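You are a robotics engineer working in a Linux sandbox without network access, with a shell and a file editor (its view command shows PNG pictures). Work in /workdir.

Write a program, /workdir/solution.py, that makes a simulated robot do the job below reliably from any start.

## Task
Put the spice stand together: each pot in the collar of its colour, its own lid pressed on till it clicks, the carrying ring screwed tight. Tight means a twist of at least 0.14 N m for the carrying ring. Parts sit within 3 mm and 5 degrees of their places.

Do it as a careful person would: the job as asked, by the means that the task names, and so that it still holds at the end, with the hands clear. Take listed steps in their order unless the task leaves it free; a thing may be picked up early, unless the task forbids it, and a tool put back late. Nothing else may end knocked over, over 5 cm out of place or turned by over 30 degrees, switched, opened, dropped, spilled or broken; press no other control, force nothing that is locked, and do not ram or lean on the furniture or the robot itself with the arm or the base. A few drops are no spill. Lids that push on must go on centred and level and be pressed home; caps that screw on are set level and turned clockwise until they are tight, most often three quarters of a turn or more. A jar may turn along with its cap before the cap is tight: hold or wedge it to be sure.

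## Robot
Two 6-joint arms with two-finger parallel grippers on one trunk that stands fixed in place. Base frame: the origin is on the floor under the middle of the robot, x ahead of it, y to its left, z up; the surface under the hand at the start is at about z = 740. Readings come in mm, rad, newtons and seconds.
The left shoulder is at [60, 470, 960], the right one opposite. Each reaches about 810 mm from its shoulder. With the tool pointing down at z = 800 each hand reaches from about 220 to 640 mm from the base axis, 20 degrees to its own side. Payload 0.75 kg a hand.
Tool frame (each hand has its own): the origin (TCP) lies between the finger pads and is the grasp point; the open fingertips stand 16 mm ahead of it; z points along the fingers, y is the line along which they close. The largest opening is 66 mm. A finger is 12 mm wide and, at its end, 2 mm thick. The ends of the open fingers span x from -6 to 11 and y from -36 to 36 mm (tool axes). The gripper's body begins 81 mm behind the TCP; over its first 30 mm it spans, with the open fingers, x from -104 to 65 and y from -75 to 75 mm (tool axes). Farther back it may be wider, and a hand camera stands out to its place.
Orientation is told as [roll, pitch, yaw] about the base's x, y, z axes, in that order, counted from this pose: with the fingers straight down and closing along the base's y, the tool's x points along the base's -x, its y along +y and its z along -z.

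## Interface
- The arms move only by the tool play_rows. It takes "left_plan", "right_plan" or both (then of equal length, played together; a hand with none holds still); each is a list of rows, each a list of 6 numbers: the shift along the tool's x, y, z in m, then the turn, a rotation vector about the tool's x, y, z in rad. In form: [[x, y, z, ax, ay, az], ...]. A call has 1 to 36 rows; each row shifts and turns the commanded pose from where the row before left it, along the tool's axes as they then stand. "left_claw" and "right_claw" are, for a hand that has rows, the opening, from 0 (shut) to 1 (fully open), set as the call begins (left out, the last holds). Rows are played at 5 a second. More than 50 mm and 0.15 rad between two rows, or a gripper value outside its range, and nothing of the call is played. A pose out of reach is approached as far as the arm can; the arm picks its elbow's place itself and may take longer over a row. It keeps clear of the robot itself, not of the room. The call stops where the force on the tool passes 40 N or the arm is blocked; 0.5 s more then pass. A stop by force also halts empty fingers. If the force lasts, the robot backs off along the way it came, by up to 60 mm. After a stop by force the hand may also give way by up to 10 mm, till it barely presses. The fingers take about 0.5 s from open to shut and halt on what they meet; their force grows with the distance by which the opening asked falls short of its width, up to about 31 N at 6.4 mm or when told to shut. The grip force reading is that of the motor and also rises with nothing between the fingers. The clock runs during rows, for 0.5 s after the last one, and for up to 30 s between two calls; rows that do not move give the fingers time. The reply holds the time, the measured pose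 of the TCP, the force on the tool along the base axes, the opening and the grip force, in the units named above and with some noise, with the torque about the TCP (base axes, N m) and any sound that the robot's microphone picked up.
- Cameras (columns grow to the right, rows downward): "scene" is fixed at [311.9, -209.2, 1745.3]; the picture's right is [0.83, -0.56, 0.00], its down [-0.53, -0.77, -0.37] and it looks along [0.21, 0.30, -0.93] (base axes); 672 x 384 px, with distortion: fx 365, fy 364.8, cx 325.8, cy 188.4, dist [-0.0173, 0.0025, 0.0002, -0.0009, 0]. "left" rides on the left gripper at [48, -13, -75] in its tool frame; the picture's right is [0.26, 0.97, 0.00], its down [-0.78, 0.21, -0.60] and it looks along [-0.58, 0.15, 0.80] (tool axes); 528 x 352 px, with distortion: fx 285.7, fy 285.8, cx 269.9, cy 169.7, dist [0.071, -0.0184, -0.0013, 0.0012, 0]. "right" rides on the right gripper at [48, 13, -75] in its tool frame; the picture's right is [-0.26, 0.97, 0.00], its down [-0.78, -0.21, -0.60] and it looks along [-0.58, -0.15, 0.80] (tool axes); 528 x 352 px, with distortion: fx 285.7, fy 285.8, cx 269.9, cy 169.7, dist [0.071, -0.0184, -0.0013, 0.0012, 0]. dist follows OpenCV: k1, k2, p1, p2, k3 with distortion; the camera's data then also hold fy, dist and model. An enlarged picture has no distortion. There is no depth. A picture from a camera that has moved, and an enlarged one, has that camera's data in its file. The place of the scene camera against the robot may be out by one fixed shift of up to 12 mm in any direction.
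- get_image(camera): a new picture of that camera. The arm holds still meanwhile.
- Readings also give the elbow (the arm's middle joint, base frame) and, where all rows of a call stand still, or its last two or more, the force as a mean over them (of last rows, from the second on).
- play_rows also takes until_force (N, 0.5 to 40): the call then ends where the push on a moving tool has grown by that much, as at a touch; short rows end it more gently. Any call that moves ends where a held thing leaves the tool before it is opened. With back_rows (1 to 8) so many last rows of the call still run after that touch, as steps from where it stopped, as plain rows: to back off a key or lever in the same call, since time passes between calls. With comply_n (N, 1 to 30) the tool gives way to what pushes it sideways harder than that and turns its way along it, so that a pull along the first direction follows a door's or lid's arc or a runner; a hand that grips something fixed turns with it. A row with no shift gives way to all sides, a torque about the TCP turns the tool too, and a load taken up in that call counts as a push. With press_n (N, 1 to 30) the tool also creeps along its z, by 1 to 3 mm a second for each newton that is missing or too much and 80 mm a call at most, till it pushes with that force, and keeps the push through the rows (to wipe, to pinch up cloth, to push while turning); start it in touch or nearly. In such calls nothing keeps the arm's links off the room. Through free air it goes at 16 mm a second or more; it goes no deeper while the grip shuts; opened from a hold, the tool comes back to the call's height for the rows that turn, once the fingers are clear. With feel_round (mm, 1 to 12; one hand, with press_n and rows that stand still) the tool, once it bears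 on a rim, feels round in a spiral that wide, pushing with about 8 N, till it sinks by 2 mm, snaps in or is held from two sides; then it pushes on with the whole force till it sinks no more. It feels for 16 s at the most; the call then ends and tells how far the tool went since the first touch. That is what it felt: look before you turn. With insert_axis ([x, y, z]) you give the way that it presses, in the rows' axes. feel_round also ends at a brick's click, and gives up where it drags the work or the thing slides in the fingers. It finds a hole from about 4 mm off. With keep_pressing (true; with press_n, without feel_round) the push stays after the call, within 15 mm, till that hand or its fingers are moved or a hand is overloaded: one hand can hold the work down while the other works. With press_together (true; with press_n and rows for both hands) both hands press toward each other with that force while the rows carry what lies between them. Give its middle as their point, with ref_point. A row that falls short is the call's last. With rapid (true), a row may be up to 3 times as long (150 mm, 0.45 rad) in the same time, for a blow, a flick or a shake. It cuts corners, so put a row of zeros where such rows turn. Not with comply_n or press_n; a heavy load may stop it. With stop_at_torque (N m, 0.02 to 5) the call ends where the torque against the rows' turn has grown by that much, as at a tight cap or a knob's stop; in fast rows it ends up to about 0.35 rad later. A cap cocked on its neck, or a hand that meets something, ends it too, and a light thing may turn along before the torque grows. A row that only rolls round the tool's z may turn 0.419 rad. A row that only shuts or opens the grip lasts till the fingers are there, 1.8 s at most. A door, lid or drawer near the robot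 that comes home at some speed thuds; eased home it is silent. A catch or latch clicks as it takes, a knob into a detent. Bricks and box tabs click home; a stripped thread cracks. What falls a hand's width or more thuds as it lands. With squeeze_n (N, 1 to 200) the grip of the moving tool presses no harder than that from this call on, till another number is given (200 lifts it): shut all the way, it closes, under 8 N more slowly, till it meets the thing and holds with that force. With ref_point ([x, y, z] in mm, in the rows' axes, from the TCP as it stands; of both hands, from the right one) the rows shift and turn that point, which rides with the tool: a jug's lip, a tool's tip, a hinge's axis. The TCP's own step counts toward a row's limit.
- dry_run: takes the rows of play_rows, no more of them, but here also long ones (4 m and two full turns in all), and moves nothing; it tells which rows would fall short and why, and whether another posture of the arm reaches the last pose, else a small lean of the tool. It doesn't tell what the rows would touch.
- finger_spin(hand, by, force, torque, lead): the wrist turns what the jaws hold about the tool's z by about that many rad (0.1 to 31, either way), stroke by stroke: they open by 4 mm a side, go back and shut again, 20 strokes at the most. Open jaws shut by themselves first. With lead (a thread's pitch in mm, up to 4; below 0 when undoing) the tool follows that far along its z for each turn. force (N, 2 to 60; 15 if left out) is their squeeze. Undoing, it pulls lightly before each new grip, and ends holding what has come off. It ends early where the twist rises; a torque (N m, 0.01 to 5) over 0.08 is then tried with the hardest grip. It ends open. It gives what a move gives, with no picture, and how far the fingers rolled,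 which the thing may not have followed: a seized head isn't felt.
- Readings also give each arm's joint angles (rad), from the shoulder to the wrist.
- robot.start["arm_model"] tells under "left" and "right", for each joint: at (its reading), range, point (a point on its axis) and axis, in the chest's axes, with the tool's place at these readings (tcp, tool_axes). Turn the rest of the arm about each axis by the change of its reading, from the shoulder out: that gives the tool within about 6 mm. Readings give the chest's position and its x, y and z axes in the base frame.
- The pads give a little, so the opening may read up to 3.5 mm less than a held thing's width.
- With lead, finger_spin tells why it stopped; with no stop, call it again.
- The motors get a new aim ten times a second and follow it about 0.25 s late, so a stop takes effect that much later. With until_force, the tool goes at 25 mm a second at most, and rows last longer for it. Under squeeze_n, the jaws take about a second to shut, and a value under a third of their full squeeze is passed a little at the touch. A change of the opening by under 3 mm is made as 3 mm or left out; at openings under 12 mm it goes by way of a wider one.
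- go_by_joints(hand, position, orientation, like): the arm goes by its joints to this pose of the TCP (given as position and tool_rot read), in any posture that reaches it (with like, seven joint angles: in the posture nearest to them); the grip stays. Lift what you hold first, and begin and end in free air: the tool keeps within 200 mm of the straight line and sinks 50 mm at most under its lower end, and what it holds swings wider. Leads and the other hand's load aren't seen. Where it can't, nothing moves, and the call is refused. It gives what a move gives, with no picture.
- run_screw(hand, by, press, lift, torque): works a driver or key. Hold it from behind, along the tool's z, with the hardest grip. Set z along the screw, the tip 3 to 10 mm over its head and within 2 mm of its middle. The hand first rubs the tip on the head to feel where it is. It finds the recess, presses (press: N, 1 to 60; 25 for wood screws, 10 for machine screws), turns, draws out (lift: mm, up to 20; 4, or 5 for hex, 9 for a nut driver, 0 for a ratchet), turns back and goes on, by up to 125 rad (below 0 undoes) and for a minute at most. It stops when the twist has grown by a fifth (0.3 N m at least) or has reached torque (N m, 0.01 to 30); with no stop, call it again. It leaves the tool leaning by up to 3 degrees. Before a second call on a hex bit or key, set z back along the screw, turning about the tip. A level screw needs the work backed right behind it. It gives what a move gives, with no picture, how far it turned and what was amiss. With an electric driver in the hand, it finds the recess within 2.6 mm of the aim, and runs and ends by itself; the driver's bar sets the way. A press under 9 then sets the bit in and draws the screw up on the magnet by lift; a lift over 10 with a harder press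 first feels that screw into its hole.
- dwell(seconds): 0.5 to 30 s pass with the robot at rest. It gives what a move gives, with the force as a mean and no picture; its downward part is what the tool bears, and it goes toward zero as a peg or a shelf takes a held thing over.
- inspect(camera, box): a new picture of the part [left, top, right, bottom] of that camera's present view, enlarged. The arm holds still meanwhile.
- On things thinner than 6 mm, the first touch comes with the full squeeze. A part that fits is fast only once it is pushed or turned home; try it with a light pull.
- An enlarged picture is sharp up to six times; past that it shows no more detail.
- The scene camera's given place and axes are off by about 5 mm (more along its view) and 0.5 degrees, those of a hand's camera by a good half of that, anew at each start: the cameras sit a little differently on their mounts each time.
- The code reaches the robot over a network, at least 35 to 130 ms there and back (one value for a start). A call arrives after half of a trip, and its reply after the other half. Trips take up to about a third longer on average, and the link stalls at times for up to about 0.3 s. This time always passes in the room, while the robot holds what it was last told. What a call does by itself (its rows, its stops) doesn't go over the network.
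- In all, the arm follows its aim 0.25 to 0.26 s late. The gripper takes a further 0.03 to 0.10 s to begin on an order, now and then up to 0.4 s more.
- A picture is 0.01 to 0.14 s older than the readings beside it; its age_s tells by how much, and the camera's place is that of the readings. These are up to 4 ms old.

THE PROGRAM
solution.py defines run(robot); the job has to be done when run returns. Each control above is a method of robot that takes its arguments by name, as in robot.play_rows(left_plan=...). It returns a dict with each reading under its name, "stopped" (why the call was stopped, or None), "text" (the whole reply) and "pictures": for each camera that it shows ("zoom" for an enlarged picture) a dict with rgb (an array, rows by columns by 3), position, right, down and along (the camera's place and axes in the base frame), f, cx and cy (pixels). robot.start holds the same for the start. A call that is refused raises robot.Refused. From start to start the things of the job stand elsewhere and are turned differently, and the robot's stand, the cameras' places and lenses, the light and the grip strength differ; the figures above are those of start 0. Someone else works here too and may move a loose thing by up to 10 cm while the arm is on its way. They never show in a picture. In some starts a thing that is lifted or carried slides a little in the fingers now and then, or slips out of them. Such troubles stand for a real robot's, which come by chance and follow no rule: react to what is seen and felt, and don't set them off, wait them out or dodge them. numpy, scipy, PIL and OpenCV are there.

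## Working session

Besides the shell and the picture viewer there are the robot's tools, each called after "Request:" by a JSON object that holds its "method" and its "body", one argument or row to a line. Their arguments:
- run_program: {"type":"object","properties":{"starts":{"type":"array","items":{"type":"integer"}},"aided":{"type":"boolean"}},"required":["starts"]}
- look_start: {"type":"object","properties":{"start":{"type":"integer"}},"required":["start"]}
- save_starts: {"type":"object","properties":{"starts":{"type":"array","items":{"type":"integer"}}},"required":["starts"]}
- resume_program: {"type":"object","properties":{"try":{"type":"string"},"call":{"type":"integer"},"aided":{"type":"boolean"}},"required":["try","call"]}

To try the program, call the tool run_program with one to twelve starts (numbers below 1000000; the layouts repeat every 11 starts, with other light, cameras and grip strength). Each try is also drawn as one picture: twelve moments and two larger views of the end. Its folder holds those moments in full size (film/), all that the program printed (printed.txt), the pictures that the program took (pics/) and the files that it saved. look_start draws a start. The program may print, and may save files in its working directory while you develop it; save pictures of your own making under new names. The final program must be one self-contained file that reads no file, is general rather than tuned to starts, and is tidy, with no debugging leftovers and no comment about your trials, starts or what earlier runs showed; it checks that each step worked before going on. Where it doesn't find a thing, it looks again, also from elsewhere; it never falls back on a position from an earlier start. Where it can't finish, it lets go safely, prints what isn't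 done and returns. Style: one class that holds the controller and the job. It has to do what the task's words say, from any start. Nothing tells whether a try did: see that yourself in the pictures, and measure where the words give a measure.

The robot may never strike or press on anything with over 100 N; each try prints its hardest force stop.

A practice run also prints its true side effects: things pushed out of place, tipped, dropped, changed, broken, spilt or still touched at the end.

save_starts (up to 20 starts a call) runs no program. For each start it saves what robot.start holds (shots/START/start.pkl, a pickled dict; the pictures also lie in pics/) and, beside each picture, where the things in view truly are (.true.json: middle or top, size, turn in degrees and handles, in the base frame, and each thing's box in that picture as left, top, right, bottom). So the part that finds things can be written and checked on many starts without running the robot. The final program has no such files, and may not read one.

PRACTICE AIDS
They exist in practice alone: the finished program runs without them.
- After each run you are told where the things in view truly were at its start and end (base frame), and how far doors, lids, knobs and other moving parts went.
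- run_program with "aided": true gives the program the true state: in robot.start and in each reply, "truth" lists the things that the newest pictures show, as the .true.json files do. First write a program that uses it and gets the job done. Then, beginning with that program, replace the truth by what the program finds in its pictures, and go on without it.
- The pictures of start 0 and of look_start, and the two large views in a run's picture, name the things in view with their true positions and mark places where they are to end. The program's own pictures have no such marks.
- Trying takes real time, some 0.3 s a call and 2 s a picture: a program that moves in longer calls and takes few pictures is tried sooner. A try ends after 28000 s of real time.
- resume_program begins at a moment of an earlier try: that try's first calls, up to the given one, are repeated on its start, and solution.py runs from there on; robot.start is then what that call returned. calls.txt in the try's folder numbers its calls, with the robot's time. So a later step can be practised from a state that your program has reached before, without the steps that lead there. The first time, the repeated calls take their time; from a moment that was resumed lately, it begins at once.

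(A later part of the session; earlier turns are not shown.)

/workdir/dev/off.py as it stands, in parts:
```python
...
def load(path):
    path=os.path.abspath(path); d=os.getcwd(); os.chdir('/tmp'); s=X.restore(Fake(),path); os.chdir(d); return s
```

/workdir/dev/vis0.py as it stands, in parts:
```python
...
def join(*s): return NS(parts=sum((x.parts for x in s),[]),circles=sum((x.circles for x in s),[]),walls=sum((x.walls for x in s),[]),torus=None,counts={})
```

View /workdir/runs/056_start303/film.png

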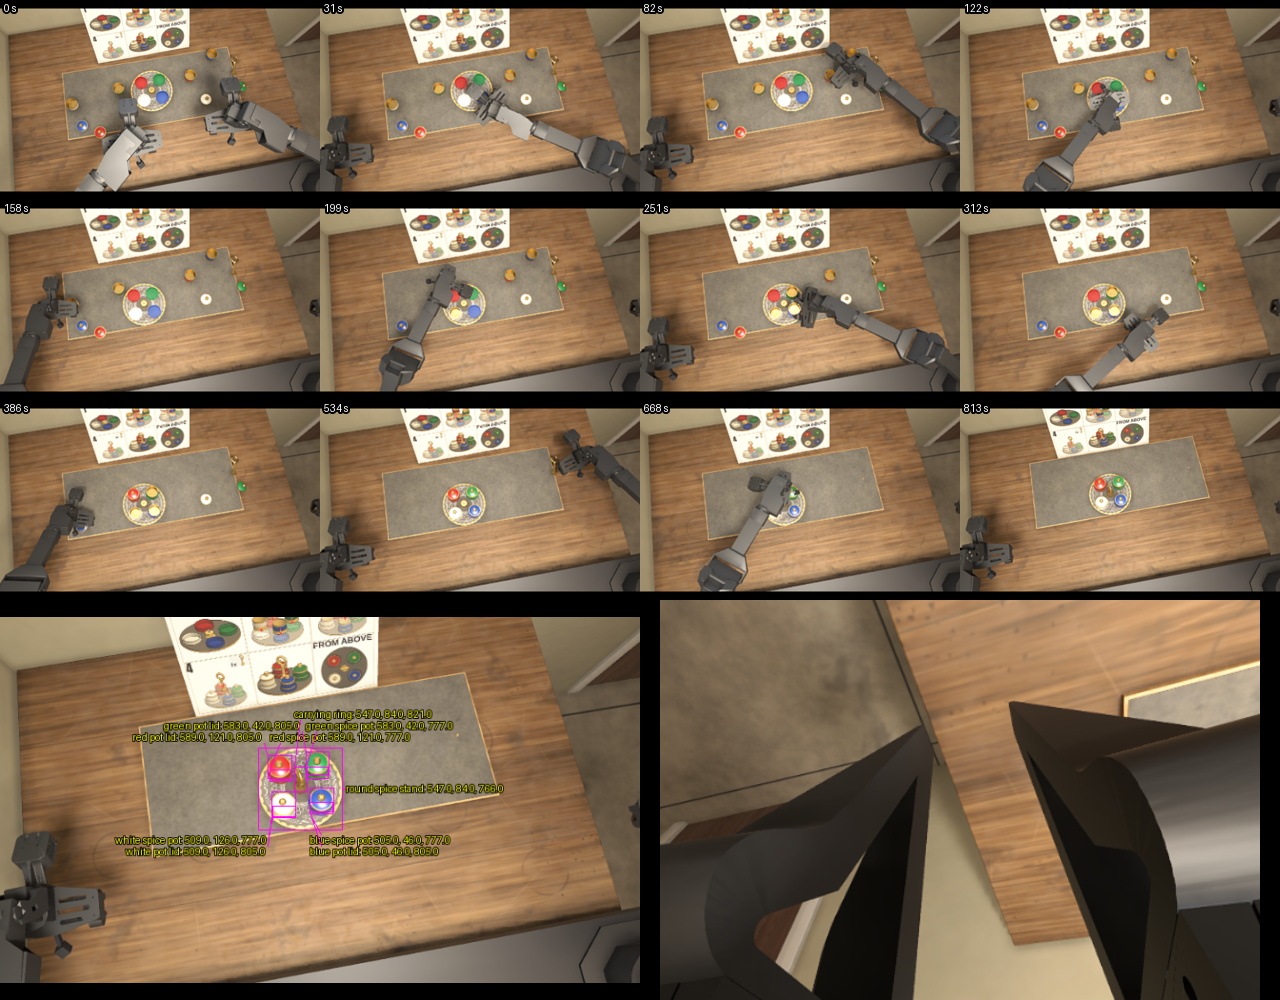

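View /workdir/runs/056_start306/film.png

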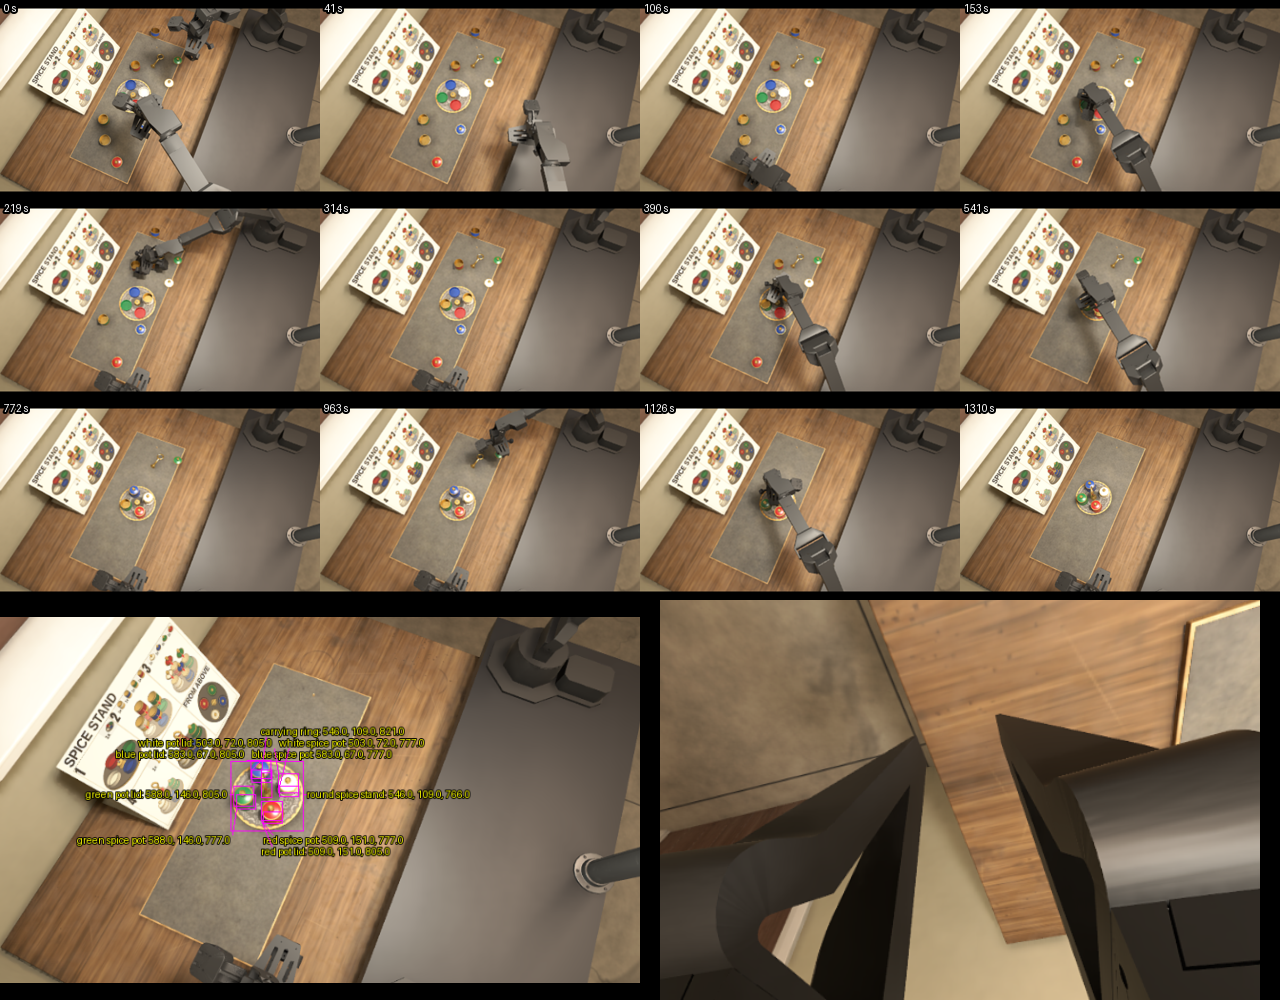

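```bash
cd /workdir && ls runs/056_start303/pics | sed -n '5,14p'; cat runs/056_start303/pics/$(ls runs/056_start303/pics | grep json | sed -n 8p) | head -c 700; echo; python3 - <<'E'
import glob,json,re,numpy as np
for d in sorted(glob.glob('/workdir/runs/056_*')):
    calls=[l.split() for l in open(d+'/calls.txt') if l[0].isdigit()]
    ins=[int(c[0]) for c in calls if c[-1]=='inspect']
    fs=sorted(glob.glob(d+'/pics/*zoom*.json'),key=lambda f:int(re.findall(r'(\d+)_',f.split('/')[-1])[0]))
    z=[]
    for f in fs:
        j=json.load(open(f)); z.append(j['position'][2]>1250)
    assert len(z)==len(ins),(len(z),len(ins))
    groups=[(ins[k],fs[k].split('/')[-1][:3],ins[k-1]) for k in range(1,len(z)) if z[k] and not z[k-1]]
    print(d[-3:],groups[1:])
E
```

```text
000_scene.json
000_scene.png
006_zoom.json
006_zoom.png
007_zoom.json
007_zoom.png
008_zoom.json
008_zoom.png
009_zoom.json
009_zoom.png
{"position": [281.9, 107.3, 1794.2], "right": [-0.1832, -0.9831, 0.0], "down": [-0.9567, 0.1783, -0.2301], "along": [0.2262, -0.0421, -0.9732], "f": 1887.8, "cx": 366.1, "cy": 257.5, "age_s": 0.029}
300 [(142, '168', 128), (330, '368', 317), (485, '530', 479)]
301 [(71, '086', 61), (213, '245', 203), (275, '311', 261)]
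302 []
303 []
304 [(228, '261', 226)]
305 [(58, '069', 55)]
306 [(143, '168', 136), (386, '427', 380), (496, '543', 494)]
307 [(87, '104', 76), (243, '275', 232), (276, '310', 270)]
308 [(285, '320', 283)]
309 []
310 [(90, '108', 84), (197, '226', 186), (441, '484', 435)]
```

```bash
cd /workdir && python3 - <<'E'
import glob,json,re,cv2,numpy as np
tiles=[]
for d in sorted(glob.glob('/workdir/runs/056_*')):
    calls=[l.split() for l in open(d+'/calls.txt') if l[0].isdigit()]
    T={int(c[0]):float(c[1]) for c in calls}; K={int(c[0]):c[-1][0] for c in calls}
    ins=[int(c[0]) for c in calls if c[-1]=='inspect']
    fs=sorted(glob.glob(d+'/pics/*zoom*.json'),key=lambda f:int(re.findall(r'(\d+)_',f.split('/')[-1])[0]))
    z=[json.load(open(f))['position'][2]>1250 for f in fs]
    for k in [k for k in range(1,len(z)) if z[k] and not z[k-1]][1:]:
        print(d[-3:],ins[k-1],' '.join('%d%s:%.1f'%(n,K[n],T[n]-T[n-1]) for n in range(ins[k-1]+1,ins[k]+1)))
        im=cv2.resize(cv2.imread(fs[k-1][:-4]+'png'),(330,220)); cv2.putText(im,'%s #%d'%(d[-3:],ins[k-1]),(5,20),0,.7,(0,255,255),2); tiles.append(im)
tiles+=[tiles[0]*0]*(-len(tiles)%5)
cv2.imwrite('/tmp/m.png',np.vstack([np.hstack(tiles[i:i+5]) for i in range(0,len(tiles),5)]))
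E
grep -h -B1 -A4 "w 0.0" runs/053_start23[4678]/joints.txt | grep -A4 "lift" | cut -c1-50 | head -12
```

```text
300 128 129p:1.7 130p:1.7 131p:1.0 132p:1.4 133p:1.0 134p:1.0 135p:0.9 136p:1.8 137p:2.3 138p:1.8 139p:1.7 140p:1.2 141p:3.8 142i:0.0
300 317 318p:1.5 319p:1.8 320p:1.0 321p:0.9 322p:1.4 323p:1.6 324p:1.8 325p:2.3 326p:1.6 327p:1.4 328p:1.2 329p:2.1 330i:0.1
300 479 480p:4.4 481p:1.6 482p:1.6 483p:0.9 484p:4.0 485i:0.1
301 61 62p:1.6 63p:1.6 64p:2.0 65p:2.3 66p:1.6 67p:1.4 68p:1.0 69p:4.0 70p:3.0 71i:0.1
301 203 204p:1.7 205p:1.8 206p:1.8 207p:2.4 208p:1.8 209p:1.4 210p:1.4 211p:2.7 212p:3.0 213i:0.1
301 261 262p:1.5 263p:1.0 264p:1.7 265p:1.0 266p:1.6 267p:1.0 268p:1.8 269p:2.2 270p:1.8 271p:1.3 272p:1.4 273p:5.0 274p:3.0 275i:0.1
304 226 227p:5.6 228i:0.0
305 55 56p:12.1 57p:3.0 58i:0.1
306 136 137p:2.5 138p:1.8 139p:1.6 140p:1.0 141p:3.0 142p:5.5 143i:0.1
306 380 381p:2.5 382p:1.6 383p:1.6 384p:1.2 385p:3.2 386i:0.1
306 494 495p:2.9 496i:0.1
307 76 77p:1.7 78p:1.7 79p:1.0 80p:1.0 81p:1.7 82p:2.4 83p:1.8 84p:1.3 85p:1.0 86p:2.4 87i:0.1
307 232 233p:1.7 234p:1.8 235p:1.0 236p:1.0 237p:1.7 238p:2.3 239p:1.6 240p:1.2 241p:1.3 242p:2.4 243i:0.1
307 270 271p:2.4 272p:2.0 273p:1.3 274p:1.4 275p:5.2 276i:0.0
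308 283 284p:4.0 285i:0.1
310 84 85p:2.8 86p:2.2 87p:1.6 88p:1.2 89p:4.3 90i:0.1
310 186 187p:1.7 188p:2.3 189p:1.0 190p:1.0 191p:1.8 192p:2.2 193p:1.9 194p:1.2 195p:1.0 196p:3.0 197i:0.1
310 435 436p:2.9 437p:1.6 438p:1.2 439p:1.2 440p:3.0 441i:0.1
650 1011.3 l glide<lift<advance<advance<assemble<f
651 1013.2 l wait<let_go<unload<assemble<finish<wo
652 1015.2 l glide<let_go<unload<assemble<finish<w
653 1016.6 l glide<let_go<unload<assemble<finish<w
654 1017.5 l wait<step_done<assemble<finish<work a
--
411 631.6 l glide<lift<advance<advance<assemble<fi
412 633.2 l wait<let_go<unload<assemble<finish<wor
413 634.6 l glide<let_go<unload<assemble<finish<wo
414 635.6 l glide<let_go<unload<assemble<finish<wo
415 636.7 l wait<take_turn<visit<visit<audit<audit
--
```

View /tmp/m.png

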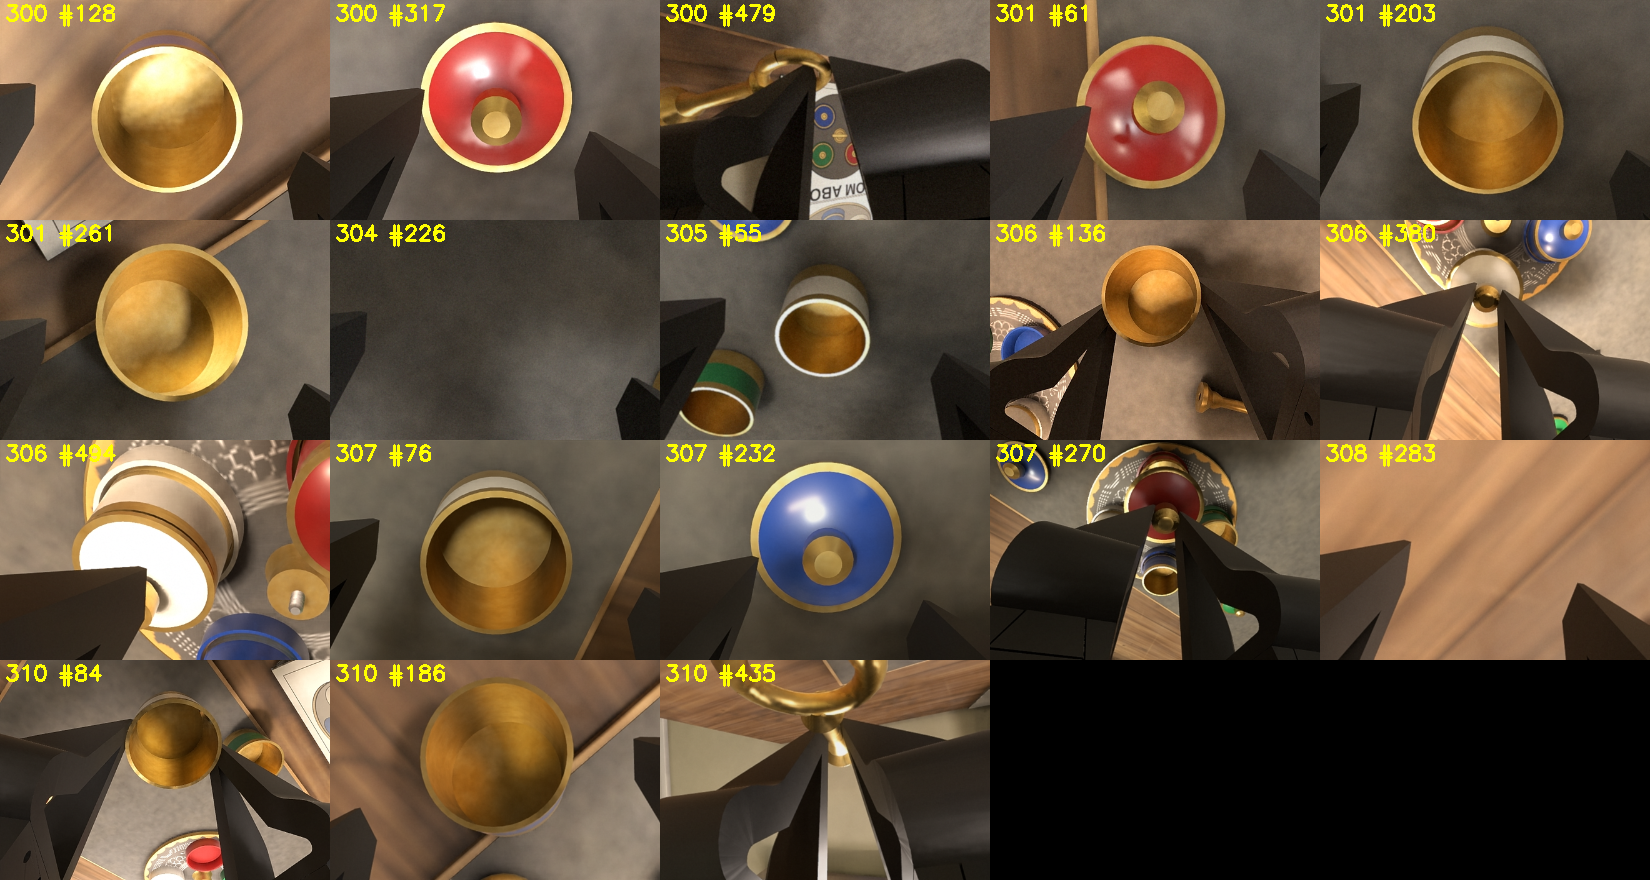

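```bash
cd /workdir && cat > solution.py <<'E'
def run(robot):
    print([line for line in robot.start["text"].split("\n") if line and not line.startswith(("left_", "right_", "chest", "truth"))])
E
```

```text
(no output)
```

Request:
{"method": "resume_program", "body": {
  "try": "056_start301",
  "call": 65,
  "aided": true
}}

```text
start 301: the program ran to its end; ended at 118 s after 0 calls; force stops 0; side effects: none; picture: runs/057_start301/film.png
truly, at the start (base frame, mm): round spice stand middle [560.0, 25.0, 766.0], turned -90.0 degrees; red spice pot middle [588.0, 205.0, 769.0], turned 55.0 degrees; green spice pot middle [690.0, 214.0, 769.0], turned -137.0 degrees; blue spice pot middle [530.0, -207.0, 769.0], turned 93.0 degrees; white spice pot middle [600.0, 297.0, 769.0], turned 139.0 degrees; red pot lid middle [430.0, 181.0, 764.0], turned 148.0 degrees; green pot lid middle [487.0, -288.0, 764.0], turned -24.0 degrees; blue pot lid middle [437.0, 281.0, 764.0], turned 49.0 degrees; white pot lid middle [439.0, -178.0, 764.0], turned 57.0 degrees; carrying ring middle [614.0, -292.0, 759.0], turned 154.0 degrees; grey felt board middle [560.0, 25.0, 750.0], turned -90.0 degrees
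truly, at the end (base frame, mm): round spice stand middle [560.0, 25.0, 766.0], turned -90.0 degrees; red spice pot middle [588.0, 205.0, 769.0], turned 55.0 degrees; green spice pot middle [690.0, 214.0, 769.0], turned -137.0 degrees; white spice pot middle [600.0, 297.0, 769.0], turned 139.0 degrees; red pot lid middle [429.0, 182.0, 764.0], turned 150.0 degrees; green pot lid middle [487.0, -288.0, 764.0], turned -24.0 degrees; blue pot lid middle [437.0, 281.0, 764.0], turned 49.0 degrees; white pot lid middle [439.0, -178.0, 764.0], turned 57.0 degrees; carrying ring middle [614.0, -292.0, 759.0], turned 155.0 degrees; grey felt board middle [560.0, 25.0, 750.0], turned -90.0 degrees; leaflet middle [835.0, 25.0, 873.0], turned -90.0 degrees
['time: 118.1', "left joints allow a turn about the tool's z of: [2.094, -3.84]", 'stopped in row 7 (left hand): the held thing left the tool; the commanded pose is now the measured one']
```

Request:
{"method": "resume_program", "body": {
  "try": "056_start310",
  "call": 85,
  "aided": true
}}

```text
start 310: the program ran to its end; ended at 153 s after 0 calls; force stops 0; side effects: none; picture: runs/058_start310/film.png
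truly, at the start (base frame, mm): round spice stand middle [536.0, 113.0, 766.0], turned -85.0 degrees; red spice pot middle [670.0, -50.0, 769.0], turned 105.0 degrees; green spice pot middle [680.0, 264.0, 769.0], turned -43.0 degrees; blue spice pot middle [521.0, -309.0, 765.0], turned -126.0 degrees; white spice pot middle [652.0, 350.0, 769.0], turned -19.0 degrees; red pot lid middle [476.0, 395.0, 764.0], turned 15.0 degrees; green pot lid middle [489.0, -207.0, 764.0], turned -31.0 degrees; blue pot lid middle [423.0, -31.0, 764.0], turned -163.0 degrees; white pot lid middle [423.0, -126.0, 764.0], turned -163.0 degrees; carrying ring middle [588.0, -266.0, 759.0], turned -100.0 degrees; grey felt board middle [559.0, 88.0, 750.0], turned -90.0 degrees
truly, at the end (base frame, mm): round spice stand middle [515.0, 130.0, 766.0], turned -87.0 degrees; red spice pot middle [670.0, -50.0, 769.0], turned 105.0 degrees; green spice pot middle [680.0, 264.0, 769.0], turned -43.0 degrees; blue spice pot middle [521.0, -309.0, 765.0], turned -126.0 degrees; white spice pot middle [617.0, 305.0, 769.0], turned 0.0 degrees; red pot lid middle [476.0, 395.0, 764.0], turned 15.0 degrees; green pot lid middle [489.0, -207.0, 764.0], turned -31.0 degrees; blue pot lid middle [423.0, -31.0, 764.0], turned -163.0 degrees; white pot lid middle [423.0, -126.0, 764.0], turned -163.0 degrees; carrying ring middle [588.0, -266.0, 759.0], turned -100.0 degrees; grey felt board middle [559.0, 88.0, 750.0], turned -90.0 degrees; leaflet middle [843.0, 100.0, 873.0], turned -89.0 degrees
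['time: 153.3', "left joints allow a turn about the tool's z of: [1.571, -4.538]", 'stopped in row 7 (left hand): the held thing left the tool; the commanded pose is now the measured one']
```

Request:
{"method": "resume_program", "body": {
  "try": "056_start303",
  "call": 537,
  "aided": true
}}

```text
start 303: the program ran to its end; ended at 813 s after 0 calls; force stops 1, the hardest at 40 N; side effects: none; picture: runs/059_start303/film.png
truly, at the start (base frame, mm): round spice stand middle [560.0, 75.0, 766.0], turned -90.0 degrees; red spice pot middle [593.0, -100.0, 769.0], turned -114.0 degrees; green spice pot middle [587.0, 212.0, 769.0], turned -78.0 degrees; blue spice pot middle [672.0, -214.0, 769.0], turned 43.0 degrees; white spice pot middle [554.0, 415.0, 769.0], turned 39.0 degrees; red pot lid middle [419.0, 317.0, 764.0], turned -173.0 degrees; green pot lid middle [512.0, -322.0, 760.0], turned 68.0 degrees; blue pot lid middle [459.0, 389.0, 764.0], turned 157.0 degrees; white pot lid middle [482.0, -150.0, 764.0], turned 47.0 degrees; carrying ring middle [617.0, -312.0, 754.0], turned 67.0 degrees; grey felt board middle [560.0, 75.0, 750.0], turned -90.0 degrees
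truly, at the end (base frame, mm): round spice stand middle [547.0, 84.0, 766.0], turned -94.0 degrees; red spice pot middle [589.0, 121.0, 777.0], turned 37.0 degrees; green spice pot middle [583.0, 42.0, 777.0], turned -139.0 degrees; blue spice pot middle [505.0, 46.0, 777.0], turned 56.0 degrees; white spice pot middle [509.0, 126.0, 777.0], turned 19.0 degrees; red pot lid middle [589.0, 121.0, 805.0], turned -68.0 degrees; green pot lid middle [583.0, 42.0, 805.0], turned -173.0 degrees; blue pot lid middle [505.0, 46.0, 805.0], turned -177.0 degrees; white pot lid middle [509.0, 126.0, 805.0], turned 102.0 degrees; carrying ring middle [547.0, 84.0, 821.0], turned 12.0 degrees
['time: 813.1', "left joints allow a turn about the tool's z of: [2.967, -2.967]", 'stops so far: 1, the hardest at 40 N']
```

```bash
cd /workdir && cp final_v3.py solution.py && cmp solution.py runs/056_start300/solution.py && echo "solution.py is the tested file"
```

```text
solution.py is the tested file
```

```bash
cd /workdir && cmp solution.py runs/056_start300/solution.py && echo "solution.py is the tested file" && python3 -c "import solution; print(solution.run)"
```

```text
solution.py is the tested file
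<function run at 0x7f231e31b600>
```

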